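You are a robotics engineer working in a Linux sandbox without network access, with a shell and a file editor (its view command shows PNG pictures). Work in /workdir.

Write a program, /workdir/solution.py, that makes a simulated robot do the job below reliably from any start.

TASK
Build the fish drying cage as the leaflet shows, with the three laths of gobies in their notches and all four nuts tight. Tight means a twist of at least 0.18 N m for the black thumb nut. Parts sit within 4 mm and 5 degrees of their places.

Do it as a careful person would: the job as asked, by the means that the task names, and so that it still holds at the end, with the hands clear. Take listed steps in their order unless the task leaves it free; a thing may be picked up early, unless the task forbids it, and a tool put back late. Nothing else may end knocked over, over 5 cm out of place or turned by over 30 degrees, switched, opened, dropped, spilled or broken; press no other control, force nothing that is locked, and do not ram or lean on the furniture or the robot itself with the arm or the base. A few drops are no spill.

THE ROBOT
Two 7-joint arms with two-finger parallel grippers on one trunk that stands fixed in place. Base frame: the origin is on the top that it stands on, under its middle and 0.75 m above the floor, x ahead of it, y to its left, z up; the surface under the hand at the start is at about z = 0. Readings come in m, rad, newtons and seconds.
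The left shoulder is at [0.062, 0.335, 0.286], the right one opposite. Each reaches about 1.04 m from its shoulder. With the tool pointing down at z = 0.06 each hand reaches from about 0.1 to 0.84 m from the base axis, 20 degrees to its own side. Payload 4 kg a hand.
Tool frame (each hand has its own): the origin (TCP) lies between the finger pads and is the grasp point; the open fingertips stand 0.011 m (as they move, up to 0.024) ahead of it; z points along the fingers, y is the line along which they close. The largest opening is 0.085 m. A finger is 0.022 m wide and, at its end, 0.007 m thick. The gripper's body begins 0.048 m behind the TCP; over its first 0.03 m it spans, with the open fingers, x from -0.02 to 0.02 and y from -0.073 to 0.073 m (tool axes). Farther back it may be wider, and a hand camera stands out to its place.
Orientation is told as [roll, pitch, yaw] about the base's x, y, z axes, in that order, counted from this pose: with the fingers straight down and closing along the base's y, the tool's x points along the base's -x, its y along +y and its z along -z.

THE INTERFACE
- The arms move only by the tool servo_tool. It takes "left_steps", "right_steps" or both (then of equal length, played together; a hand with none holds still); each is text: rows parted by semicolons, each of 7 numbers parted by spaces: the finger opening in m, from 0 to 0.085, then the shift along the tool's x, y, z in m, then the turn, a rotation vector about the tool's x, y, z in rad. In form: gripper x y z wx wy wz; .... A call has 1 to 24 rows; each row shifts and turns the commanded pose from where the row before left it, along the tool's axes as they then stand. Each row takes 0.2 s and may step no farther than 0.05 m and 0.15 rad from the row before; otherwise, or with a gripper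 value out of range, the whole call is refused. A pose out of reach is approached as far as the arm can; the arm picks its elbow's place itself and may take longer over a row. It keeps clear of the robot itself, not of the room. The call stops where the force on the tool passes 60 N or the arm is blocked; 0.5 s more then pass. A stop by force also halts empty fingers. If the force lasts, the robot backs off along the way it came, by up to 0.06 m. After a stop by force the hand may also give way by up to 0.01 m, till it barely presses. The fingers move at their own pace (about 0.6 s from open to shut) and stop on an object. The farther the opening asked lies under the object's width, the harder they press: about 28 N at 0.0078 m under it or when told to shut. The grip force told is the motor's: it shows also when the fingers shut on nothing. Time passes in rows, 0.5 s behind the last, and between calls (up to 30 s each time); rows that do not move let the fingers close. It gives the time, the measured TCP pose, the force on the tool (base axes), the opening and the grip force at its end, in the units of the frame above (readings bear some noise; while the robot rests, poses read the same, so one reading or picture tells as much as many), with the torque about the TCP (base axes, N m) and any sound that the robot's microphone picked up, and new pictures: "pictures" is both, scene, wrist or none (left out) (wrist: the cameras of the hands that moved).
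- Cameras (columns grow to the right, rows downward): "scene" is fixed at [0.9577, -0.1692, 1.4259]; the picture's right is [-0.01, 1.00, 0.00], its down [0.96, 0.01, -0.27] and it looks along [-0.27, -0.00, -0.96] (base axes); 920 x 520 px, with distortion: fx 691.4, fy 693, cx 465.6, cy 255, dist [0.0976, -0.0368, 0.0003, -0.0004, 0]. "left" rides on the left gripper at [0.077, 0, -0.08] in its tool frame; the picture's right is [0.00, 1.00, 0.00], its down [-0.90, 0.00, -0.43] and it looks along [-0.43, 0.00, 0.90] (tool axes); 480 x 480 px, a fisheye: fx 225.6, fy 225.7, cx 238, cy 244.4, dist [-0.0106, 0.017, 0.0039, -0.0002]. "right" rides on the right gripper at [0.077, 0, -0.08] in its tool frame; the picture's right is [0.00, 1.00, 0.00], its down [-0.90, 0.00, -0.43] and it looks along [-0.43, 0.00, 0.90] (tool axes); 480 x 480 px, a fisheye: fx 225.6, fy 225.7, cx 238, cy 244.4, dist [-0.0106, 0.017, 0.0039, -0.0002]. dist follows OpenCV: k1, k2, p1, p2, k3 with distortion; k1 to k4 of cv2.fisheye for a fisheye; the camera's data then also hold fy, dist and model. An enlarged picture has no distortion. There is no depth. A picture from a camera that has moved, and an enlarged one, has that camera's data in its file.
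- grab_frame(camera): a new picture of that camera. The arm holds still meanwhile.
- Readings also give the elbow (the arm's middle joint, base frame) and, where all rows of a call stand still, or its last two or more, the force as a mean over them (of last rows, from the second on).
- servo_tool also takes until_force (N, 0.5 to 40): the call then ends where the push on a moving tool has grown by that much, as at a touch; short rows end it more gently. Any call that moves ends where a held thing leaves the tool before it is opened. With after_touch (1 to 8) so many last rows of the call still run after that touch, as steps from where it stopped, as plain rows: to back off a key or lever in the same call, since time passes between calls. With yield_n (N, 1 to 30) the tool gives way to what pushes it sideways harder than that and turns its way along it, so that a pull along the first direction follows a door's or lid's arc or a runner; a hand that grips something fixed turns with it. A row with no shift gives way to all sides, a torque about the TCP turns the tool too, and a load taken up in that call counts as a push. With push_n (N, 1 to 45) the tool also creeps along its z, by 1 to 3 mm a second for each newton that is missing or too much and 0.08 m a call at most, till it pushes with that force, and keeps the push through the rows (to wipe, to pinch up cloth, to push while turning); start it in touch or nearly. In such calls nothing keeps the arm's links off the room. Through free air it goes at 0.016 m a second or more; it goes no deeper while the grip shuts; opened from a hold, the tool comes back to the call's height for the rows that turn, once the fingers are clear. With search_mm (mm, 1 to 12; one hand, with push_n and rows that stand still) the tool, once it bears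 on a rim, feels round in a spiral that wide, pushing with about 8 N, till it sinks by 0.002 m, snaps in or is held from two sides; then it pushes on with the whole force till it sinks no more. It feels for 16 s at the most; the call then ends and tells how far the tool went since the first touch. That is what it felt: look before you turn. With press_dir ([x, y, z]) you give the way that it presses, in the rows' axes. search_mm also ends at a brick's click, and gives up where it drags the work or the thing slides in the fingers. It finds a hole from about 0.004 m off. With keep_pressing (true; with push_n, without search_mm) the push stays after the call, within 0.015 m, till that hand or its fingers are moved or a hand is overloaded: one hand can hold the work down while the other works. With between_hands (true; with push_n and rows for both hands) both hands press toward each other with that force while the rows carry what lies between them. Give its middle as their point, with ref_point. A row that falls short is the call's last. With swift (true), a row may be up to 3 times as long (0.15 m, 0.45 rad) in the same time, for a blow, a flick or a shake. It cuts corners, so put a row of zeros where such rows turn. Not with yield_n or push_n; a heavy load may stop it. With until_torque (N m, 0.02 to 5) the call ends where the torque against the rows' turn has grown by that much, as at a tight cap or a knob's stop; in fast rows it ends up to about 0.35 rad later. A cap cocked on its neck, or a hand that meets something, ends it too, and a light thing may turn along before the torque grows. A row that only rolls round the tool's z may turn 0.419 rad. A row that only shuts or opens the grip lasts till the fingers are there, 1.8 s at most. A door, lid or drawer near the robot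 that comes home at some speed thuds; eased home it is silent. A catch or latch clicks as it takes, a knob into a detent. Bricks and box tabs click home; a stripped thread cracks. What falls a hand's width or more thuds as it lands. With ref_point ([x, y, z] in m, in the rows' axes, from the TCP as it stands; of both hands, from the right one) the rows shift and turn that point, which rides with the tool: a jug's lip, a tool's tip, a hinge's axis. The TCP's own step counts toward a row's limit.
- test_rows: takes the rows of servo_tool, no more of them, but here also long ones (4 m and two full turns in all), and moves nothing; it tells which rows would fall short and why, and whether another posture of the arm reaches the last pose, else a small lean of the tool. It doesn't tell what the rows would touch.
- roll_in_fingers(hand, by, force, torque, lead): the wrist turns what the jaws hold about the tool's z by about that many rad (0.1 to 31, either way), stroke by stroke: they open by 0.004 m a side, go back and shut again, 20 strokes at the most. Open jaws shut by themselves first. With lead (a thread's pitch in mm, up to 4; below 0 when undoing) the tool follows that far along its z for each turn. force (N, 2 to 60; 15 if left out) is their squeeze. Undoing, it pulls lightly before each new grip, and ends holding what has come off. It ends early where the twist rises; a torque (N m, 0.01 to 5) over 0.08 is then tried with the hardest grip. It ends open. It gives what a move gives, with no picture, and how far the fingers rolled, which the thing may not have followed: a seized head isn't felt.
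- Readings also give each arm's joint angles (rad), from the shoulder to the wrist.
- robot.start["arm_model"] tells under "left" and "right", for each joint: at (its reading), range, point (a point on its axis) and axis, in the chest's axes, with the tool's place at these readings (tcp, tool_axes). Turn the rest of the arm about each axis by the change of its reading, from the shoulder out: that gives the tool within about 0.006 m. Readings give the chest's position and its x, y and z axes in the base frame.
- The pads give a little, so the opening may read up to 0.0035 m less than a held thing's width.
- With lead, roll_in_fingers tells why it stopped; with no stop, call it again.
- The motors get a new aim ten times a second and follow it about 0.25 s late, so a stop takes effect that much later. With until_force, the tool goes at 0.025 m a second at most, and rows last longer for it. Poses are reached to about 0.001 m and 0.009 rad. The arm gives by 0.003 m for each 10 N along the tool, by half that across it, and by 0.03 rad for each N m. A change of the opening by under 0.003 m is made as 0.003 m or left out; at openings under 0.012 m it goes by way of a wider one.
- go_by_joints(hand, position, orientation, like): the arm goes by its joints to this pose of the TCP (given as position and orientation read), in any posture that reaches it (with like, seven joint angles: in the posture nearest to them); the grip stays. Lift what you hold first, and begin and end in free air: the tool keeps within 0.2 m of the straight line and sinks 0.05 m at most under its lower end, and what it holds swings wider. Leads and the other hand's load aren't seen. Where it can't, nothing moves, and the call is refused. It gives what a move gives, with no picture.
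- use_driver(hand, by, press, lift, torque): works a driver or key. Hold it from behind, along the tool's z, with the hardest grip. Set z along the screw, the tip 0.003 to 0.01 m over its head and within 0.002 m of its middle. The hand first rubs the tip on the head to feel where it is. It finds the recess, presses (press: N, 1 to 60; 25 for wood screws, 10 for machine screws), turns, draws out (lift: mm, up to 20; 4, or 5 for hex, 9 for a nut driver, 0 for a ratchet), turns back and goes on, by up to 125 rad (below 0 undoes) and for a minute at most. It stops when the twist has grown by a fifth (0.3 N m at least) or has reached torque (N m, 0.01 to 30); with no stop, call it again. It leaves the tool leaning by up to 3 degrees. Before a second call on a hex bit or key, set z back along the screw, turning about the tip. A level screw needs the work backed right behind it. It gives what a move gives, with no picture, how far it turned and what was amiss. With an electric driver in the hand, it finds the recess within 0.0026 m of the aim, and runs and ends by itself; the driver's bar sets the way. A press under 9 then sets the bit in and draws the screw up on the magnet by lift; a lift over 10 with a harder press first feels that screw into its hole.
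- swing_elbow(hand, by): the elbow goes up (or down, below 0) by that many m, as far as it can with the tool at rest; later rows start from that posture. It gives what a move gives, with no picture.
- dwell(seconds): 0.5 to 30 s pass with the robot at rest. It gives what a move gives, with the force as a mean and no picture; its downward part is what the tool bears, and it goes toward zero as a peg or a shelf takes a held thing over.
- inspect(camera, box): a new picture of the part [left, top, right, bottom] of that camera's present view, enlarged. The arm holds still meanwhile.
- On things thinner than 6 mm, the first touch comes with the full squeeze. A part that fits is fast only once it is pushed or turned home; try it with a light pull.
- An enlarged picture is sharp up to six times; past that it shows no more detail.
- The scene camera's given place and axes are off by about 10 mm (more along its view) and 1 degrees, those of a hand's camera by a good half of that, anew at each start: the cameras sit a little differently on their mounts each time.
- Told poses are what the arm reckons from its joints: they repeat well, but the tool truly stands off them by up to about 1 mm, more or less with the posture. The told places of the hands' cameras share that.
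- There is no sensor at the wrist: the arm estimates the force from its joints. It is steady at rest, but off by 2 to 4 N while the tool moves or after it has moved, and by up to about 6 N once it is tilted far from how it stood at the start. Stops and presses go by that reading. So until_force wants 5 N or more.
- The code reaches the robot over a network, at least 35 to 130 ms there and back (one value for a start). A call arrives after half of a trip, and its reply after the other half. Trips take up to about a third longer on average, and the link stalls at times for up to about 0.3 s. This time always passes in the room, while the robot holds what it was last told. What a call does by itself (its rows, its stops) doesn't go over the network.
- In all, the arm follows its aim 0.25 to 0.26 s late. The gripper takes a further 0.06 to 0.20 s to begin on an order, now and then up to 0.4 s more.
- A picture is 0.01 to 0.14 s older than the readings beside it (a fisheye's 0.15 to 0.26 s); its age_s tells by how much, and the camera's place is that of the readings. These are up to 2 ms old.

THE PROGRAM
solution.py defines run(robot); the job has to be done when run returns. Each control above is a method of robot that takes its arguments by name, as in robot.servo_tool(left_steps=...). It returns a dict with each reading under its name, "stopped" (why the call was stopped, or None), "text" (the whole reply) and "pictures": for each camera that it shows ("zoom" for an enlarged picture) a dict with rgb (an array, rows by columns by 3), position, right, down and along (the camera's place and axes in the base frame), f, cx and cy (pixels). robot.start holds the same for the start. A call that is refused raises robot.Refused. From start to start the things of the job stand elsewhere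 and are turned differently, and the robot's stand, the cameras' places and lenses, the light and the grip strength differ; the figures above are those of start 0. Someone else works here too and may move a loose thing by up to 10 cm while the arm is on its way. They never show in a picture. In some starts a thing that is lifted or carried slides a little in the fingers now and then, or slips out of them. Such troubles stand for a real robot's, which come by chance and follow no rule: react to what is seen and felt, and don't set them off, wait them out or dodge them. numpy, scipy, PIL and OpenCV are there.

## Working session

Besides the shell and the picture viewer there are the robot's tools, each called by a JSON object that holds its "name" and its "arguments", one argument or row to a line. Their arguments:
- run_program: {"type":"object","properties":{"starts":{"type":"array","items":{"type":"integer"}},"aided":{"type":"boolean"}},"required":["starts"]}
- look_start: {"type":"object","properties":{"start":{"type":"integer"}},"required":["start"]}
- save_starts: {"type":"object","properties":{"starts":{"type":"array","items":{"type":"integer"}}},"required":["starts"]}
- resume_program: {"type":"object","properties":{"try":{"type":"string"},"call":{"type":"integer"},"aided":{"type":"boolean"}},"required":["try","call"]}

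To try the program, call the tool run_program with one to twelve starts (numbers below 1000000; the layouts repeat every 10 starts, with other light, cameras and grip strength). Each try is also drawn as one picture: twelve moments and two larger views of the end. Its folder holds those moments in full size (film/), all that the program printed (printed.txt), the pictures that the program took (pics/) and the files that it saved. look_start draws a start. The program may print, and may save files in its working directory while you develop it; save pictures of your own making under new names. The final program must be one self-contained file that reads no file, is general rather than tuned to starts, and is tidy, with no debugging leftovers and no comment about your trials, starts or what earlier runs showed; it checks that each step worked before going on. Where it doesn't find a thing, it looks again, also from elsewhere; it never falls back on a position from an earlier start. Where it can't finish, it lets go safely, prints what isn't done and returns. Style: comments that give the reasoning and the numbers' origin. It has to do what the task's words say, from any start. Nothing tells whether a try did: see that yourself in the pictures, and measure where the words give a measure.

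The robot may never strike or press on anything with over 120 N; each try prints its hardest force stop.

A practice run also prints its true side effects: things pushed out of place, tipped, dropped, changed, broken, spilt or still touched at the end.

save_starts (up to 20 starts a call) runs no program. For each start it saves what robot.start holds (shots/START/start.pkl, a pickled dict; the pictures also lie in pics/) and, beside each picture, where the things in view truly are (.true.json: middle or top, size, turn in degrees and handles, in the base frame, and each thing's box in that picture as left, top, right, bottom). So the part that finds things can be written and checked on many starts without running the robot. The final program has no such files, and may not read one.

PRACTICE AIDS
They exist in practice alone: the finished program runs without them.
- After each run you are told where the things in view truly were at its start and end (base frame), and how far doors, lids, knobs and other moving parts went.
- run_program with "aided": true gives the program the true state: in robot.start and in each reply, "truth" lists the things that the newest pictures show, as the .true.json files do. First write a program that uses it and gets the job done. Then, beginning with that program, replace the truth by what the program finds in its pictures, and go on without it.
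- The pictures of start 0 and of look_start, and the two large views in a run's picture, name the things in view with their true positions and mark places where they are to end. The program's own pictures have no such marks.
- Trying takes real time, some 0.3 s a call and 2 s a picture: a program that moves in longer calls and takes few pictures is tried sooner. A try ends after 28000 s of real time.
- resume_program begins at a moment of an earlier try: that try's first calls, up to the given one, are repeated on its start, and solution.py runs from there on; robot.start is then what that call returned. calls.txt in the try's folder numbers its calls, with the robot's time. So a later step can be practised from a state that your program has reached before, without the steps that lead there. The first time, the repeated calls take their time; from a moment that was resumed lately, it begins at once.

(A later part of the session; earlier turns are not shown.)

```bash
cd /workdir && cat src/30_vision.py src/40_search.py
```

```text
# ---------------------------------------------------------------- pictures, and fitting shapes to them

# A hand camera's told place in its tool frame (task sheet; 0.445 rad is its tilt toward the fingers).
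TOLD_MOUNT = shift(0.077, 0, -0.0797) @ turn(y=-0.4448) @ turn(z=PI / 2)


def camera_frame(picture):
    axes = np.array([picture["right"], picture["down"], picture["along"]], float).T
    return frame(picture["position"], Rotation.from_matrix(axes).as_matrix())


class View:
    """One picture, the camera that took it and where the hands stood at the time."""

    def __init__(self, picture, camera, hands):
        self.rgb = np.asarray(picture["rgb"])[..., :3].astype(np.float32)
        self.camera, self.hands = camera, hands
        self.focal = np.array([picture["f"], picture.get("fy", picture["f"])])
        self.centre = np.array([picture["cx"], picture["cy"]])
        self.fisheye = picture["dist"] if picture.get("model") == "fisheye" else None

    def eye(self):
        return self.camera.place(self)

    def project(self, points):
        """Pixels of points given in the base frame."""
        x, y, z = apply(inverse(self.eye()), np.atleast_2d(points)).T
        if self.fisheye is None:
            scale = 1 / np.maximum(z, 1e-6)
        else:
            r = np.hypot(x, y) + 1e-12
            angle = np.arctan2(r, z)
            scale = angle * np.polyval([*self.fisheye[::-1], 1], angle ** 2) / r
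        return self.centre + self.focal * np.c_[x, y] * scale[:, None]

    def inside(self, pixels, margin=5):
        height, width = self.rgb.shape[:2]
        ok = ((pixels > margin) & (pixels < (width - 1 - margin, height - 1 - margin))).all(1)
        if self.fisheye is not None:  # the lens lights a circle a little wider than the picture
            ok &= np.linalg.norm(pixels - self.centre, axis=1) < 0.51 * width - margin
        return ok

    def colours(self, pixels):
        pixels = pixels.astype(np.float32)
        return cv2.remap(self.rgb, pixels[..., 0], pixels[..., 1], cv2.INTER_LINEAR, borderMode=cv2.BORDER_REPLICATE)

    def hidden(self, points, bodies):
        """Which points have a box of one of the bodies between them and the camera."""
        eye = self.eye()[:3, 3]
        covered = np.zeros(len(points), bool)
        length = np.linalg.norm(points - eye, axis=1)
        for body in bodies:
            shape, to_body = body.chain(self)[-1].shape, inverse(body.place(self))
            start, lens = apply(to_body, points), apply(to_body, eye)
            ray = unit(lens - start) + 1e-9
            near = np.flatnonzero(~covered & (np.linalg.norm(np.cross(shape.middle - start, ray), axis=1) < shape.reach))
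            # The boxes are shrunk by 0.4 mm, so that a body does not hide its own edges.
            a = (shape.boxes[:, 0] + 0.4 * MM - start[near, None]) / ray[near, None]
            b = (shape.boxes[:, 1] - 0.4 * MM - start[near, None]) / ray[near, None]
            enter, leave = np.minimum(a, b).max(2), np.maximum(a, b).min(2)
            covered[near] = ((enter < leave) & (leave > 0.8 * MM) & (enter < length[near, None])).any(1)
        return covered


class Contour:
    """The visible edge points of one body in one view, and the picture's edge strength across each."""

    STEP = 0.5  # pixels between the readings across an edge

    def __init__(self, view, body, blockers):
        self.view, self.body = view, body
        shape, T, eye = body.chain(view)[-1].shape, body.place(view), view.eye()[:3, 3]
        core = shape.points - shape.radius[:, None] * (shape.face_a + shape.face_b)
        sight = unit(apply(inverse(T), eye) - core)
        facing = np.c_[(shape.face_a * sight).sum(1), (shape.face_b * sight).sum(1)]
        # A rounded edge shows where the line of sight grazes it or, with both faces in view, in its middle.
        middle, grazed = unit(shape.face_a + shape.face_b), unit(np.cross(shape.tangent, sight))
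        grazed[(grazed * middle).sum(1) < 0] *= -1
        crease = facing.min(1) > 0
        points = apply(T, core + shape.radius[:, None] * np.where(crease[:, None], middle, grazed))
        pixels = view.project(points)
        along = (view.project(points + 0.1 * MM * shape.tangent @ T[:3, :3].T) - pixels) * 10
        stride = np.ceil(3 / (np.linalg.norm(along, axis=1) + 0.01))  # one point in 3 pixels is enough
        keep = np.flatnonzero(((facing.max(1) > 0.05) | ~middle.any(1)) & view.inside(pixels) & (shape.rank % stride == 0))
        keep = keep[~view.hidden(points[keep], blockers)]
        self.points, self.pixels, self.crease = points[keep], pixels[keep], crease[keep]
        self.along = unit(along[keep])
        self.across = np.c_[self.along[:, 1], -self.along[:, 0]]
        # How many pixels an edge moves across itself for each metre that it moves along x, y and z.
        self.gain = np.array([((view.project(self.points + 0.1 * MM * axis) - self.pixels) * self.across).sum(1)
                              for axis in np.eye(3)]).T / (0.1 * MM)
        self.scale = np.linalg.norm(self.gain, axis=1)
        # The points of one edge share their error (shading, blur), so an edge counts as 8 points at most;
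        # a crease between two faces of one colour is less sure than an outline.
        crowd = np.bincount(shape.edge_id[keep], minlength=1)[shape.edge_id[keep]]
        self.weight = np.minimum(1, 8 / np.maximum(crowd, 1)) * np.where(self.crease, 0.3, 1.0)

    def __len__(self):
        return len(self.points)

    def strength(self, span):
        """Offsets across the edges (pixels), and the colour gradient there (grey levels a pixel)."""
        offsets = np.arange(-np.ceil(span) - 3, np.ceil(span) + 3.1, self.STEP)
        track = self.pixels[:, None] + offsets[:, None] * self.across[:, None]
        colours = sum(self.view.colours(track + k * self.along[:, None]) for k in (-2, -1, 0, 1, 2)) / 5
        gradient = gaussian_filter1d(colours, 0.9 / self.STEP, axis=1, order=1, mode="nearest") / self.STEP
        return offsets, np.linalg.norm(gradient, axis=2)

    def nearest_edges(self, doubt):
        """For each point the likeliest edge within about doubt (m): its offset in pixels and its strength."""
        spread = np.clip(doubt * self.scale, 0.9, 25)
        offsets, g = self.strength(2.5 * spread.max())
        before, here, after = g[:, 2:-4], g[:, 3:-3], g[:, 4:-2]
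        odds = (here >= before) * (here > after) * np.sqrt(here) * np.exp(-0.5 * (offsets[3:-3] / spread[:, None]) ** 2)
        i, j = np.arange(len(g)), odds.argmax(1)
        bend = np.minimum(before[i, j] - 2 * here[i, j] + after[i, j], -1e-6)
        offset = offsets[3:-3][j] + self.STEP * 0.5 * (before[i, j] - after[i, j]) / bend
        return offset, here[i, j] * (odds[i, j] > 0.05)

    def sensitivity(self, link):
        """Pixels across each edge for a small shift and turn of one frame, along and about its own axes."""
        for owner, sign in ((self.body, 1), (self.view.camera, -1)):
            T = np.eye(4)
            for part in owner.chain(self.view):
                T = T @ part.pose
                if part is link:
                    yield sign * np.c_[self.gain @ T[:3, :3], np.cross(self.points - T[:3, 3], self.gain) @ T[:3, :3]]

    def jacobian(self, links):
        return np.hstack([sum(self.sensitivity(link), np.zeros((len(self), 6))) for link in links])


FAINT = 2.5  # grey levels a pixel; grain and soft shadows stay below this


def contours(views, bodies, blockers):
    found = (Contour(view, body, blockers) for view in views for body in bodies)
    return [c for c in found if len(c) > 3]


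def fit(views, bodies, freedom, blockers, doubts=(1.0, 0.5, 0.3)):
    """Moves frames until the bodies' edges lie on the pictures' edges.

    freedom gives for each frame how far it may be off (mm and mrad, along and about its own axes); doubts
    (mm) is how far from their expected place edges are sought, round by round.
    """
    links = list(freedom)
    first = [link.pose for link in links]
    stiffness = 1 / (np.concatenate([freedom[link] for link in links]) * MM + 1e-7) ** 2
    for doubt in doubts:
        rows = []
        for c in contours(views, bodies, blockers):
            offset, strength = c.nearest_edges(doubt * MM)
            # An edge is good to half a pixel and a shape to 0.15 mm.
            error = np.hypot(0.5, max(0.15, 0.3 * doubt) * MM * c.scale)
            weight = c.weight * np.clip(strength / FAINT - 1, 0, 1)
            rows.append(np.c_[c.jacobian(links) / error[:, None], offset / error, weight])
        if not rows:
            return
        table = np.vstack(rows)
        J, offset, weight = table[:, :-2], table[:, -2], table[:, -1]
        moved = np.concatenate([untwist(inverse(a) @ link.pose) for a, link in zip(first, links)])
        step = np.zeros(len(moved))
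        for tolerance in (3, 2, 1.5, 1, 1, 1):  # reweighting lets wrong matches drop out
            w = weight / (1 + ((offset - J @ step) / tolerance) ** 2)
            step = np.linalg.solve(J.T @ (w[:, None] * J) + np.diag(stiffness), J.T @ (w * offset) - stiffness * moved)
        for link, part in zip(links, step.reshape(-1, 6)):
            link.pose = link.pose @ twist(part)


def sweep(views, bodies, link, spans, blockers, step=0.7):
    """Tries a whole grid of poses of one frame and takes the best: it can't be caught by a nearby wrong edge.

    spans (mm and mrad) bound the grid, and step (mm) is about how far the edges move from one try to the next.
    """
    found = contours(views, bodies, blockers)
    if not found:
        return
    J = np.vstack([c.jacobian([link]) for c in found])
    scale = np.concatenate([c.scale for c in found])
    weight = np.concatenate([np.sqrt(c.weight) for c in found])
    spans = np.array(spans) * MM
    travel = spans * np.percentile(np.abs(J) / scale[:, None], 85, axis=0)
    counts = np.minimum(np.ceil(travel / (step * MM)), 16).astype(int)
    grid = np.array(list(itertools.product(*(np.arange(-n, n + 1) * s / max(n, 1) for n, s in zip(counts, spans)))))
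    reach = min((np.abs(J) @ spans).max(), 150)
    tables = []
    for c in found:
        g = np.clip(c.strength(reach)[1] / FAINT - 1, 0, 3) / 3
        g = maximum_filter1d(g, max(1, int(step * MM * np.median(c.scale) / c.STEP)), axis=1)
        tables.append(g - gaussian_filter1d(g, 4 * MM * np.median(c.scale) / c.STEP, axis=1))  # no gain from clutter
    table = np.vstack(tables)
    some = np.arange(0, len(J), int(np.ceil(len(J) / (600 if len(grid) < 1e5 else 250))))
    middle, scores = table.shape[1] // 2, []
    for chunk in np.array_split(grid, len(grid) // 2000 + 1):
        index = np.clip(np.rint(chunk @ J[some].T / Contour.STEP) + middle, 0, 2 * middle).astype(int)
        scores.append(table[some, index] @ weight[some])
    link.pose = link.pose @ twist(grid[np.concatenate(scores).argmax()])


def agreement(views, body, blockers):
    """The share of a body's visible outline that has an edge within 0.5 mm (or 1 pixel), and its point count."""
    hits = total = count = 0
    for c in contours(views, [body], blockers):
        offset, strength = c.nearest_edges(0.3 * MM)
        weight = np.sqrt(c.weight)
        hits += weight @ ((np.abs(offset) < np.maximum(1.0, 0.5 * MM * c.scale)) & (strength > FAINT))
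        total += weight.sum()
        count += len(c)
    return hits / max(total, 1e-9), count


def refit(views, body, link, spans, freedom, blockers, gain):
    """Fits a frame where it should be, and again after a sweep through the spans; returns the agreement.

    The swept pose is kept only if it agrees better by gain, since one viewpoint leaves depth vague.
    """
    first, results = link.pose, []
    for far in (False, True):
        link.pose = first
        if far:
            sweep(views, [body], link, spans, blockers, step=1.2)
        fit(views, [body], {link: freedom}, blockers, (1.0, 0.7, 0.5, 0.3))
        results.append((agreement(views, body, blockers)[0], link.pose))
    note("   refit %.2f %.2f" % (results[0][0], results[1][0]), *(untwist(inverse(first) @ T) * 1e3 for _, T in results))  # DEBUG
    share, link.pose = results[int(results[1][0] > results[0][0] + gain)]
    return share


# ---------------------------------------------------------------- finding parts

# Rough colours of the top faces as ranges of warmth, (red - blue) / (red + blue), and of brightness. The
# ranges are wide because every camera has its own cast; the edges tell the rest.
WOOD, PALE, BLACK = ((0.09, 1), (30, 255)), ((-0.25, 0.13), (100, 255)), ((-0.25, 0.22), (0, 130))
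SYMMETRY = {"nut": 0, "post": 2 * PI}  # the turn after which a top face looks the same; else half a turn


def top_outline(kind, rest):
    """The edge points and directions of the largest face that looks up when the part rests in this pose."""
    shape = SHAPES[kind]
    points, tangent = apply(rest, shape.points), shape.tangent @ rest[:3, :3].T
    faces = [face @ rest[:3, :3].T for face in (shape.face_a, shape.face_b)]
    up = np.maximum(faces[0][:, 2], faces[1][:, 2]) > 0.9
    levels = np.rint(points[:, 2] / MM)
    values, counts = np.unique(levels[up], return_counts=True)
    level = values[counts >= 0.8 * counts.max()].max()
    keep = up & (levels == level)
    inward = -np.where(faces[0][:, 2:] > 0.9, faces[1], faces[0])
    return points[keep], tangent[keep], inward[keep]


def edge_map(views, xs, ys, z, blockers):
    """The views' edges laid on a level plane and averaged: only edges that lie in that plane add up.

    An edge is a complex number of size up to 1 with twice the edge's angle, so that its sign plays no part.
    """
    def plane(every):
        x, y = np.meshgrid(xs[::every], ys[::every])
        return np.stack([x, y, 0 * x + z], -1)

    size, pitch = (len(xs), len(ys)), xs[1] - xs[0]
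    total, weights = np.zeros(size[::-1], np.complex64), np.zeros(size[::-1], np.float32)
    fine, coarse = plane(1), plane(4)
    for view in views:
        spots, eye = coarse.reshape(-1, 3), view.eye()[:3, 3]
        steepness = np.clip(unit(eye - spots)[:, 2], 0, 1)
        weight = steepness ** 3 * (steepness > 0.5) * view.inside(view.project(spots)) * ~view.hidden(spots, blockers)
        weight = cv2.resize(cv2.erode(weight.reshape(coarse.shape[:2]).astype(np.float32), None), size)
        flat = np.log(view.colours(view.project(fine.reshape(-1, 3)).reshape(*size[::-1], 2)) + 20)
        flat = cv2.GaussianBlur(flat, None, 0.8)
        gradient = cv2.Sobel(flat, -1, 1, 0) / 8 + 1j * cv2.Sobel(flat, -1, 0, 1) / 8
        # Steps of under about 10 % in brightness fade out.
        total += weight * (gradient ** 2).sum(2) / ((np.abs(gradient) ** 2).sum(2) + 0.06 ** 2)
        weights += weight
    return total / (weights + 0.3)


def proposals(views, kind, rest, area, count, blockers):
    """The poses within an area (low and high x, y) where the outline of a part's top matches best."""
    points, tangent, _ = top_outline(kind, rest)
    radius = np.linalg.norm(points[:, :2], axis=1).max()
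    pitch = 3 * MM if kind in ("base", "roof") else 1.5 * MM if radius < 0.03 else 2 * MM
    border = int(radius / pitch) + 2
    xs, ys = (np.arange(low - border * pitch, high + border * pitch, pitch) for low, high in zip(*area))
    edges = edge_map(views, xs, ys, points[0, 2], blockers)
    planes = np.ascontiguousarray(edges.real), np.ascontiguousarray(edges.imag)
    some = np.linspace(0, len(points) - 1, 44).astype(int)
    places, normals = points[some, :2] @ (1, 1j) / pitch, -(tangent[some, :2] @ (1, 1j)) ** 2
    height, width = len(ys) - 2 * border, len(xs) - 2 * border
    best, best_yaw = np.full((height, width), -1, np.float32), np.zeros((height, width), np.float32)
    period = SYMMETRY.get(kind, PI) if rest[2, 2] > 0.9 else 2 * PI
    for yaw in np.arange(0, period + 1e-6, 1.8 * pitch / radius):
        score = np.zeros_like(best)
        for place, normal in zip(np.round(places * np.exp(1j * yaw)), normals * np.exp(2j * yaw) / len(some)):
            row, column = border + int(place.imag), border + int(place.real)
            for part, share in zip(planes, (normal.real, normal.imag)):
                cv2.scaleAdd(part[row:row + height, column:column + width], float(share), score, score)
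        best_yaw[score > best] = yaw
        best = np.maximum(best, score)
    found = []
    for _ in range(count):
        row, column = np.unravel_index(best.argmax(), best.shape)
        yaw = float(best_yaw[row, column])
        if best[row, column] > 0.2:  # a part scores 0.5 to 0.8, a bare top 0
            found.append(shift(xs[column + border], ys[row + border]) @ turn(z=yaw) @ rest)
        reach = np.ptp(points[:, :2], axis=0) / 2 / pitch + 5
        cv2.ellipse(best, (int(column), int(row)), tuple(int(r) for r in reach), np.degrees(yaw), 0, 360, -1, -1)
    return found


def looks_right(views, body, blockers):
    """Whether the face that looks up has the colour of that kind of part."""
    T = body.place()
    points, _, inward = top_outline(body.kind, T)
    points = (points + 2.5 * MM * inward)[::5]
    colours = []
    for view in views:
        pixels = view.project(points)
        pixels = pixels[view.inside(pixels) & ~view.hidden(points, blockers)]
        if len(pixels):
            colours.append(view.colours(pixels[None])[0])
    if not colours:
        return False
    red, green, blue = np.vstack(colours).T
    measured = np.percentile((red - blue) / (red + blue + 1), 70), np.median(red + green + blue) / 3
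    ranges = {"roof": PALE, "nut": BLACK}.get(body.kind, WOOD)
    return all(low <= value <= high for value, (low, high) in zip(measured, ranges))


def overlap(a, b, margin=0.0):
    """Whether any box of one body reaches into a box of the other, by the separating axis test."""
    T = inverse(a.place()) @ b.place()
    if np.linalg.norm(apply(T, b.shape.middle) - a.shape.middle) > a.shape.reach + b.shape.reach + margin:
        return False
    own, other = np.eye(3), T[:3, :3].T
    axes = np.vstack([own, other, np.cross(own[:, None], other[None]).reshape(-1, 3)])
    axes = unit(axes[np.linalg.norm(axes, axis=1) > 0.05])
    spread_a = np.ptp(a.shape.boxes, axis=1) / 2 @ np.abs(own @ axes.T)
    spread_b = np.ptp(b.shape.boxes, axis=1) / 2 @ np.abs(other @ axes.T)
    apart = (a.shape.boxes.mean(1) @ axes.T)[:, None] - (apply(T, b.shape.boxes.mean(1)) @ axes.T)[None]
    return bool((np.abs(apart) < spread_a[:, None] + spread_b[None] + margin).all(2).any())


def play_of(body, slide, spin, lift=0.0, tilt=0.0):
    """Bounds for a resting part's pose along and about its own axes; a standing panel leans in its stand."""
    upright = np.abs(body.place()[2, :3]) > 0.7
    bounds = np.r_[np.where(upright, lift, slide), np.where(upright, spin * (body.kind != "nut"), tilt)]
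    if "panel" in body.kind and upright[2]:
        bounds[[1, 3]] = 2 * slide, 110 * (lift == 0) + 20 * (lift > 0)
    return bounds


SURE = 0.62  # a part agrees with 0.7 to 0.95 of its outline where it is, and with under 0.6 elsewhere


def lay_on(views, body, blockers, slide):
    """Fits a resting part that is known to within slide (mm); returns how well it then agrees."""
    spin = min(slide / body.shape.reach, 100) if body.kind != "post" else 30 * slide
    sweep(views, [body], body, play_of(body, slide, spin), blockers, step=max(0.7, slide / 4))
    fit(views, [body], {body: play_of(body, slide, spin, 0.7, 3)}, blockers, (1.5, 1.0, 0.7, 0.5, 0.3))
    share, count = agreement(views, body, blockers)
    return share * (count >= 15)


def find(views, kind, rest, area, count, known):
    """Up to count parts of a kind, best first, that stand clear of the known bodies."""
    hands = [body for body in known if body.kind == "hand"]
    rated = []
    for pose in proposals(views, kind, rest, area, count + 5, hands):
        body = Body(kind, pose)
        if looks_right(views, body, known) and not any(overlap(body, other, -2 * MM) for other in known):
            share = lay_on(views, body, known + [body], 5)
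            note("     ", kind, body.pose[:3, 3] * 1e3, round(share, 2))  # DEBUG
            rated.append((share, body))
    found = []
    for share, body in sorted(rated, key=lambda entry: -entry[0]):
        if share > SURE and len(found) < count and not any(overlap(body, other, -1 * MM) for other in known + found):
            found.append(body)
    return found
```

```bash
cd /workdir && cat src/50_arms.py src/60_bench.py
```

```text
# ---------------------------------------------------------------- arms

# Elbow up, forearm and upper arm in one upright plane, the wrist's roll in the middle of its range. With the
# fingers down that is at a yaw of 180 degrees, with the camera on the far side.
POSTURE = np.array([0, 0.5, 0, 1.4, 0, 1.3, 0])
WIDE = 0.085


class Trouble(Exception):
    """A step did not work out."""


class Hand(Body):
    """A gripper: its measured pose, the pose it was last sent to, its camera and its arm's kinematics."""

    def __init__(self, name, start):
        super().__init__("hand", np.eye(4), shape=gripper_shape(WIDE))
        self.name, self.side, self.grip = name, 1 if name == "left" else -1, WIDE
        self.camera = Body("camera", TOLD_MOUNT.copy(), self)
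        self.load = None  # the Hold of what it carries
        model, chest = start["arm_model"][name], frame(start["chest position"], np.array(start["chest axes"]).T)
        self.zero, self.limits = np.array(model["at"]), np.array(model["range"])
        self.pivots, self.axes = apply(chest, model["point"]), unit(np.array(model["axis"]) @ chest[:3, :3].T)
        self.tool_at_zero = chest @ frame(model["tcp"], np.array(model["tool_axes"]).T)
        self.shoulder = self.pivots[1]
        self.update(start)
        self.aim = self.pose

    def update(self, reply):
        def reading(key):
            return np.array(reply[f"{self.name}_{key}"], float)

        self.pose = frame(reading("position"), Rotation.from_euler("xyz", reading("orientation")).as_matrix()) @ DOWN
        self.force, self.moment, self.joints = reading("force"), reading("moment"), reading("joint angles")
        self.opening, self.squeeze = float(reading("opening")), float(reading("gripper_force"))
        self.shape = gripper_shape(self.opening)

    def bearing(self, pose):
        """The direction from the shoulder to a pose, seen from above."""
        return np.arctan2(*(pose[:2, 3] - self.shoulder[:2])[::-1])

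    def posture_for(self, target):
        """Joint angles near POSTURE that put the tool at a pose, or None if it is out of reach."""
        q = POSTURE.copy()
        bearing = self.bearing(target)
        q[0], q[6] = -self.side * bearing, -self.side * wrap(heading(target) - bearing)
        # The elbow keeps 0.3 rad from straight, where the arm could no longer correct outward.
        low, high = self.limits[:, 0] + (0.1, 0.1, 0.1, 0.27, 0.1, 0.06, 0.35), self.limits[:, 1] - (0.1, 0.1, 0.1, 0.1, 0.1, 0.06, 0.35)
        for _ in range(40):
            T, points, axes = np.eye(4), [], []
            for pivot, axis, angle in zip(self.pivots, self.axes, q - self.zero):
                points.append(apply(T, pivot))
                axes.append(T[:3, :3] @ axis)
                T = T @ shift(*pivot) @ turn(*(axis * angle)) @ shift(*-pivot)
            T = T @ self.tool_at_zero
            miss = np.r_[target[:3, 3] - T[:3, 3], 0.3 * Rotation.from_matrix(target[:3, :3] @ T[:3, :3].T).as_rotvec()]
            if np.linalg.norm(miss) < 0.5 * MM:
                return q
            J = np.c_[np.cross(axes, T[:3, 3] - np.array(points)), 0.3 * np.array(axes)].T
            step = J.T @ np.linalg.solve(J @ J.T + 2e-4 * np.eye(6), miss)
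            q = np.clip(q + step * min(1, 0.4 / np.abs(step).max()), low, high)
        return None

    def within_reach(self, target):
        """The pose, with the fingers leaning outward as little as the arm needs to get there."""
        out = unit(target[:2, 3] - self.shoulder[:2])
        for lean in (0, 0.1, 0.2, 0.3, 0.45):
            pose = frame(target[:3, 3], turn(lean * out[1], -lean * out[0])[:3, :3] @ target[:3, :3])
            if self.posture_for(pose) is not None:
                return pose
        return target

    def poses_along(self, targets, stride):
        """The pose after each row on straight lines through the targets, easing in and out of every leg."""
        poses, here = [], self.aim
        for target in targets:
            yaws = [0, 0]
            if np.linalg.norm(untwist(inverse(here) @ target)[3:]) > 0.6:
                # A large turn is counted so that the wrist never rolls through the end of its range.
                wound = -self.side * self.joints[6] / 2 if np.allclose(here[:3, :3], self.aim[:3, :3], atol=0.3) else 0
                yaws = [self.bearing(T) + near + wrap(heading(T) - self.bearing(T) - near) for T, near in ((here, wound), (target, 0))]
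            leans = [turn(z=-yaw) @ frame(axes=T[:3, :3]) for yaw, T in zip(yaws, (here, target))]
            lean = untwist(inverse(leans[0]) @ leans[1])[3:]
            way = target[:3, 3] - here[:3, 3]
            rows = max(np.linalg.norm(way) / stride, (abs(yaws[1] - yaws[0]) + np.linalg.norm(lean)) / 0.145, 1e-3)
            speed = np.ones(int(np.ceil(rows))) if rows <= 2 else np.r_[0.5, np.ones(int(np.ceil(rows)) - 1), 0.5]
            for s in np.cumsum(speed) / speed.sum():
                poses.append(shift(*(here[:3, 3] + s * way)) @ turn(z=yaws[0] + s * (yaws[1] - yaws[0])) @ leans[0] @ turn(*(s * lean)))
            here = target
        return poses

    def steps(self, poses):
        """servo_tool's text for these poses; the last of them becomes the aim."""
        rows = []
        for pose in poses:
            rows.append(" ".join(f"{v:.6f}" for v in (self.grip, *untwist(inverse(self.aim) @ pose))))
            self.aim = pose
        return "; ".join(rows)


class Rig:
    """The robot's calls, with the hands' state kept up to date."""

    def __init__(self, robot):
        self.robot = robot
        self.hands = [Hand(name, robot.start) for name in ("left", "right")]
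        self.lenses = {hand: robot.start["pictures"][hand.name] for hand in self.hands}
        self.standing = {}

    def count(self):  # DEBUG
        return "#%d" % self.robot.__dict__.get("i", len(self.robot.log) - 1)  # DEBUG

    def other(self, hand):
        return self.hands[hand is self.hands[0]]

    def call(self, control, **arguments):
        reply = getattr(self.robot, control)(**arguments)
        for hand in self.hands:
            if f"{hand.name}_position" in reply:
                hand.update(reply)
                self.standing.pop(hand, None)
        return reply

    def play(self, paths, **options):
        """Runs the hands through their poses together. Returns whether they met the touch that was asked for."""
        count = max(map(len, paths.values()))
        for first in range(0, count, 24):
            steps = {f"{hand.name}_steps": hand.steps((poses + poses[-1:] * count)[first:min(first + 24, count)])
                     for hand, poses in paths.items()}
            stopped = self.call("servo_tool", **steps, **options)["stopped"]
            for hand in paths if stopped else ():
                hand.aim = hand.pose
            for hand in self.hands:
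                if hand.load and not hand.load.grasp.fits(hand.opening):
                    raise Trouble(f"the {hand.load.part.kind} slipped out of the {hand.name} hand")
            if stopped and "as much as was asked" not in stopped:
                raise Trouble(stopped)
            if stopped:
                return True
        return False

    def move(self, hand, *targets, stride=0.045, rest=0, **options):
        """Straight lines through the targets; rest adds rows in which the arm comes to a standstill."""
        poses = hand.poses_along(targets, stride)
        return self.play({hand: poses + poses[-1:] * rest}, **options)

    def take_posture(self, hand, pose):
        orientation = Rotation.from_matrix((pose @ DOWN)[:3, :3]).as_euler("xyz")
        self.call("go_by_joints", hand=hand.name, position=pose[:3, 3].tolist(), orientation=orientation.tolist(), like=POSTURE.tolist())
        hand.aim = pose

    def set_grip(self, hand, opening):
        hand.grip = opening
        self.play({hand: [hand.aim]})
        self.play({hand: [hand.aim]})

    def view(self, hand, picture):
        # Joint readings come in steps of 0.1 degree; the camera's told place gives the tool's pose more finely.
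        if hand not in self.standing:
            hand.pose = camera_frame(picture) @ inverse(TOLD_MOUNT)
        for each in self.hands:
            self.standing.setdefault(each, Body("hand", each.pose, shape=each.shape))
        return View(picture, hand.camera, dict(self.standing))

    def look(self, hand):
        return self.view(hand, self.call("grab_frame", camera=hand.name)["pictures"][hand.name])

    def zoom(self, hand, points, margin=6 * MM):
        """An enlarged picture of these points with a margin round them; None if they are out of sight."""
        whole = View(self.lenses[hand], hand.camera, {})
        points = np.atleast_2d(points)
        pixels = whole.project(points)
        pixels = pixels[whole.inside(pixels, 0)]
        if not len(pixels):
            return None
        low, high = pixels.min(0), pixels.max(0)
        distance = np.linalg.norm(points - whole.eye()[:3, 3], axis=1).min()
        half = np.clip((high - low).max() / 2 + whole.focal[0] * margin / distance, 35, 100)
        size = whole.rgb.shape[0]
        middle = np.clip((low + high) / 2, half, size - half)
        box = [int(v) for v in np.r_[middle - half, middle + half]]
        return self.view(hand, self.call("inspect", camera=hand.name, box=box)["pictures"]["zoom"])


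# ---------------------------------------------------------------- what stands where

KIT = {"base": 1, "roof": 1, "long panel": 2, "lath": 3, "short panel": 2, "post": 4, "nut": 4}  # largest first
WORK_AREA = ((0.25, -0.72), (0.82, 0.72))  # all that the two hands can reach with the fingers down
MAT = 8 * MM  # the kit's mat above the table; the base's measured height corrects it
# Where a hand looks from (x, y to its own side, quarter turns). Turning the camera between pictures lets
# its tilt on the mount be told from the parts' places. The second round is for what the first one misses.
ROUNDS = (((0.56, 0.46, 0), (0.44, 0.40, 1), (0.47, 0.22, -1), (0.56, 0.13, 0)),
          ((0.62, 0.52, 1), (0.38, 0.55, 0), (0.60, 0.30, -1), (0.42, 0.13, 0)))
LOOKOUT = 0.33  # height of the fingers for looking round: well over the rods, whose tips are at 0.19


class Bench:
    """The kit's parts as they were last seen."""

    def __init__(self, rig):
        self.rig, self.parts, self.holders, self.base, self.mat = rig, [], [], None, MAT

    def bodies(self):
        return self.rig.hands + self.parts

    def of_kind(self, kind):
        return [part for part in self.parts if part.kind == kind]

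    def resting(self, kind):
        return shift(z=self.mat + {"base": BOARD, "lath": RACK_HEIGHT}.get(kind, 0) * MM)

    def clearance(self, part):
        """The height for an upright part's origin at which it passes over everything, the roof's handle included."""
        return self.base.pose[2, 3] + (ROD_TIP + 25) * MM - part.shape.corners[:, 2].min()

    def survey(self):
        """Calibrates the hand cameras and finds the whole kit."""
        rig, views = self.rig, []
        rig.play({hand: hand.poses_along([raised(hand.aim, 0.36 - hand.aim[2, 3])], 0.045) for hand in rig.hands})
        for hand in rig.hands:
            rig.take_posture(hand, looking_down(0.52, hand.side * 0.33, 0.36, PI))
        for stations in ROUNDS:
            for pair in zip(stations, stations[::-1]):  # the hands go the same way, so they stay far apart
                poses = [looking_down(x, hand.side * y, LOOKOUT, PI + hand.side * k * PI / 2) for hand, (x, y, k) in zip(rig.hands, pair)]
                rig.play({hand: hand.poses_along([pose], 0.045) + [pose] * 2 for hand, pose in zip(rig.hands, poses)})
                views += [rig.look(hand) for hand in rig.hands]
            if stations is ROUNDS[0]:
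                views += [view for hand in rig.hands for view in self.see_fingers(hand, views)]
            whole = [view for view in views if view.fisheye is not None]
            for kind, count in KIT.items():
                missing = count - len(self.of_kind(kind))
                if missing:
                    self.parts += find(whole, kind, self.resting(kind), WORK_AREA, missing, self.bodies())
                if kind in ("roof", "nut"):  # after the two boards, and after all parts
                    self.calibrate(views)
            if len(self.parts) == sum(KIT.values()):
                return self.add_holders()
        raise Trouble("not found: " + ", ".join(kind for kind, count in KIT.items() if len(self.of_kind(kind)) < count))

    def add_holders(self):
        """The pegs, stands and rack are where the parts first stood; the rack is under the middle lath."""
        laths = self.of_kind("lath")
        middle = min(laths, key=lambda lath: sum(np.linalg.norm(lath.pose[:3, 3] - other.pose[:3, 3]) for other in laths))
        for part in [middle] + self.of_kind("post") + self.of_kind("short panel") + self.of_kind("long panel"):
            self.holders.append(Body("holder", shift(*part.pose[:3, 3]) @ turn(z=heading(part.pose)), shape=holder_shape(part.kind)))

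    def see_fingers(self, hand, views):
        """Finds a camera's place on its hand from the open fingers; the task sheet gives it to about 6 mm."""
        own = [view for view in views if view.camera is hand.camera]
        sweep(own, [hand], hand.camera, (18, 18, 22, 0, 0, 0), [], step=1.3)
        fit(own, [hand], {hand.camera: (6, 6, 6, 12, 12, 12)}, [], (1.5, 1, 0.7, 0.5))
        pads = [[(x, way * (WIDE / 2 + 3 * MM), z) for x in (-0.011, 0.011) for z in (-0.026, 0.011)] for way in (1, -1)]
        close = [self.rig.zoom(hand, apply(hand.pose, pad)) for pad in pads]
        fit(own + close, [hand], {hand.camera: (6, 6, 6, 12, 12, 12)}, [], (0.7, 0.5, 0.3))
        return close

    def calibrate(self, views):
        """Fits the cameras' mounts and all parts together; the arms' own reckoning may be off a little, too."""
        freedom = {part: play_of(part, 3, 30, 3 if part.kind in ("base", "lath") else 1, 2) for part in self.parts}
        freedom.update({hand.camera: (1, 1, 1, 10, 10, 10) for hand in self.rig.hands})
        freedom.update({view.hands[view.camera.parent]: (0.3, 0.3, 0.3, 1, 1, 1) for view in views})
        fit(views, self.bodies(), freedom, self.bodies(), (1.5, 1, 0.7, 0.5, 0.3))
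        for self.base in self.of_kind("base"):
            self.mat = self.base.pose[2, 3] - BOARD * MM
```

```bash
cd /workdir && cat src/70_plan.py
```

```text
# ---------------------------------------------------------------- where parts go, and how they are held

class Seat:
    """A part's place in the cage, in the base's frame. entry is how far above it the fit begins (m)."""

    def __init__(self, kind, x, y, z, yaw, entry):
        self.kind, self.entry = kind, entry * MM
        self.nominal = shift(x * MM, y * MM, z * MM) @ turn(z=yaw)
        self.plan = None  # how it was filled

    def variants(self):
        """The turns that look the same once the part is in."""
        count = {"post": 1, "nut": 8}.get(self.kind, 2)
        return [turn(z=2 * PI * k / count) for k in range(count)]


def leaflet():
    """The leaflet's steps 2 to 7 (step 1 is the base itself), each with its seats."""
    (a, b), top = CORNERS[0], POST_HEIGHT + ROOF_THICKNESS
    # A post's grooves face its two neighbours; a lath's lower bar meets the panels first.
    return [[Seat("post", x, y, 0, PI + k * PI / 2, ROD_TIP) for k, (x, y) in enumerate(CORNERS)],
            [Seat("short panel", x, 0, 0, PI / 2, POST_HEIGHT) for x in (a, -a)],
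            [Seat("long panel", 0, y, 0, 0, POST_HEIGHT) for y in (b, -b)],
            [Seat("lath", x, 0, PANEL_HEIGHT - NOTCH_DEPTH, PI / 2, NOTCH_DEPTH + 7) for x in NOTCHES],
            [Seat("roof", 0, 0, POST_HEIGHT, 0, ROD_TIP - POST_HEIGHT)],
            [Seat("nut", x, y, top, 0, ROD_TIP - top) for x, y in CORNERS]]


class Grasp:
    """A tool pose in a part's frame, from the fingertips' pose and the width between them (mm)."""

    def __init__(self, tips, width, cost=0.0, slack=18):
        self.pose, self.cost = tips @ shift(z=-fingertip(width * MM)), cost
        self.width, self.opening = width * MM, (width + slack) * MM

    def fits(self, opening):
        """The pads give by up to 3.5 mm (task sheet)."""
        return self.width - 4 * MM < opening < self.width + 1.5 * MM


# How wide each part is in the fingers and at what height of it the fingertips end (mm): over the whole top
# bar of a panel, short of a lath's fish, clear of the roof's board, over the whole head of a nut.
TOP_HOLDS = {"post": (24, POST_HEIGHT - 32), "short panel": (6, PANEL_HEIGHT - 21), "long panel": (6, PANEL_HEIGHT - 27),
             "lath": (8, -5), "roof": (15.6, ROOF_THICKNESS + 3), "nut": (28, 3.5)}


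def top_grasps(kind):
    """The grasps from above with which a part can be put in. Leaning about the closing axis adds reach."""
    width, height = TOP_HOLDS[kind]
    count = {"post": 4, "nut": 8}.get(kind, 2)
    # A leaning pad's lower corner dips by about 7 mm times the lean.
    return [Grasp(shift(z=(height + 7 * abs(lean)) * MM) @ turn(z=2 * PI * k / count) @ DOWN @ turn(y=lean), width, 10 * abs(lean))
            for lean in ((0,) if kind in ("nut", "post") else (0, 0.2, -0.2, 0.35, -0.35)) for k in range(count)]


class Plan:
    """Which hand takes which part to which seat, and how."""

    def __init__(self, hand, part, grasp, seat, variant):
        self.hand, self.part, self.grasp, self.seat, self.variant = hand, part, grasp, seat, variant


class Hold(Body):
    """A part in a hand. Its own pose is how far the part lies off the grasp that was meant."""

    def __init__(self, hand, part, grasp):
        # The pads centre and square the part; along them it stays as it stood.
        x, _, z, _, pivot, _ = untwist(inverse(hand.pose) @ part.place() @ grasp.pose)
        super().__init__("hold", shift(x, 0, z) @ turn(y=pivot), hand)
        self.part, self.grasp, self.origin = part, grasp, part.place()
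        part.parent, part.pose = self, inverse(grasp.pose)

    def tool_for(self, pose):
        """The tool's pose that puts the part at a pose."""
        return pose @ inverse(self.pose @ self.part.pose)


def strain(hand, tool):
    """A cost for long reach and for a wound-up wrist."""
    return 20 * max(np.linalg.norm(tool[:2, 3] - hand.shoulder[:2]) - 0.55, 0) + 0.2 * wrap(heading(tool) - hand.bearing(tool)) ** 2


def choose(bench, parts, seats):
    """The most comfortable way to bring one of the parts straight to one of the seats, or None."""
    options, least = [], np.full((len(parts), len(seats)), np.inf)
    for hand, (i, part), (j, seat) in itertools.product(bench.rig.hands, enumerate(parts), enumerate(seats)):
        for grasp, variant in itertools.product(top_grasps(part.kind), seat.variants()):
            ends = [part.place(), bench.base.pose @ seat.nominal @ variant]
            cost = grasp.cost + 0.2 * np.linalg.norm(hand.aim[:2, 3] - ends[0][:2, 3]) + sum(strain(hand, T @ grasp.pose) for T in ends)
            options.append(((i, j), cost, ends, Plan(hand, part, grasp, seat, variant)))
            least[i, j] = min(least[i, j], cost)
    # Parts and seats are paired as a whole, lest the last part be left with a seat that no hand can bring it to.
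    pairs = set(zip(*linear_sum_assignment(least)))
    for _, _, ends, plan in sorted(options, key=lambda option: (option[0] not in pairs, option[1])):
        bulk = gripper_shape(plan.grasp.opening, with_camera=True)
        others = [other for other in bench.parts + bench.holders if other is not plan.part]
        if any(overlap(Body("hand", T @ plan.grasp.pose, shape=bulk), other, 1 * MM) for T in ends for other in others):
            continue
        ends += [raised(ends[0], 0.04), raised(ends[1], bench.clearance(plan.part) - ends[1][2, 3])]
        if all(plan.hand.posture_for(T @ plan.grasp.pose) is not None for T in ends[::-1]):
            return plan
    return None
```

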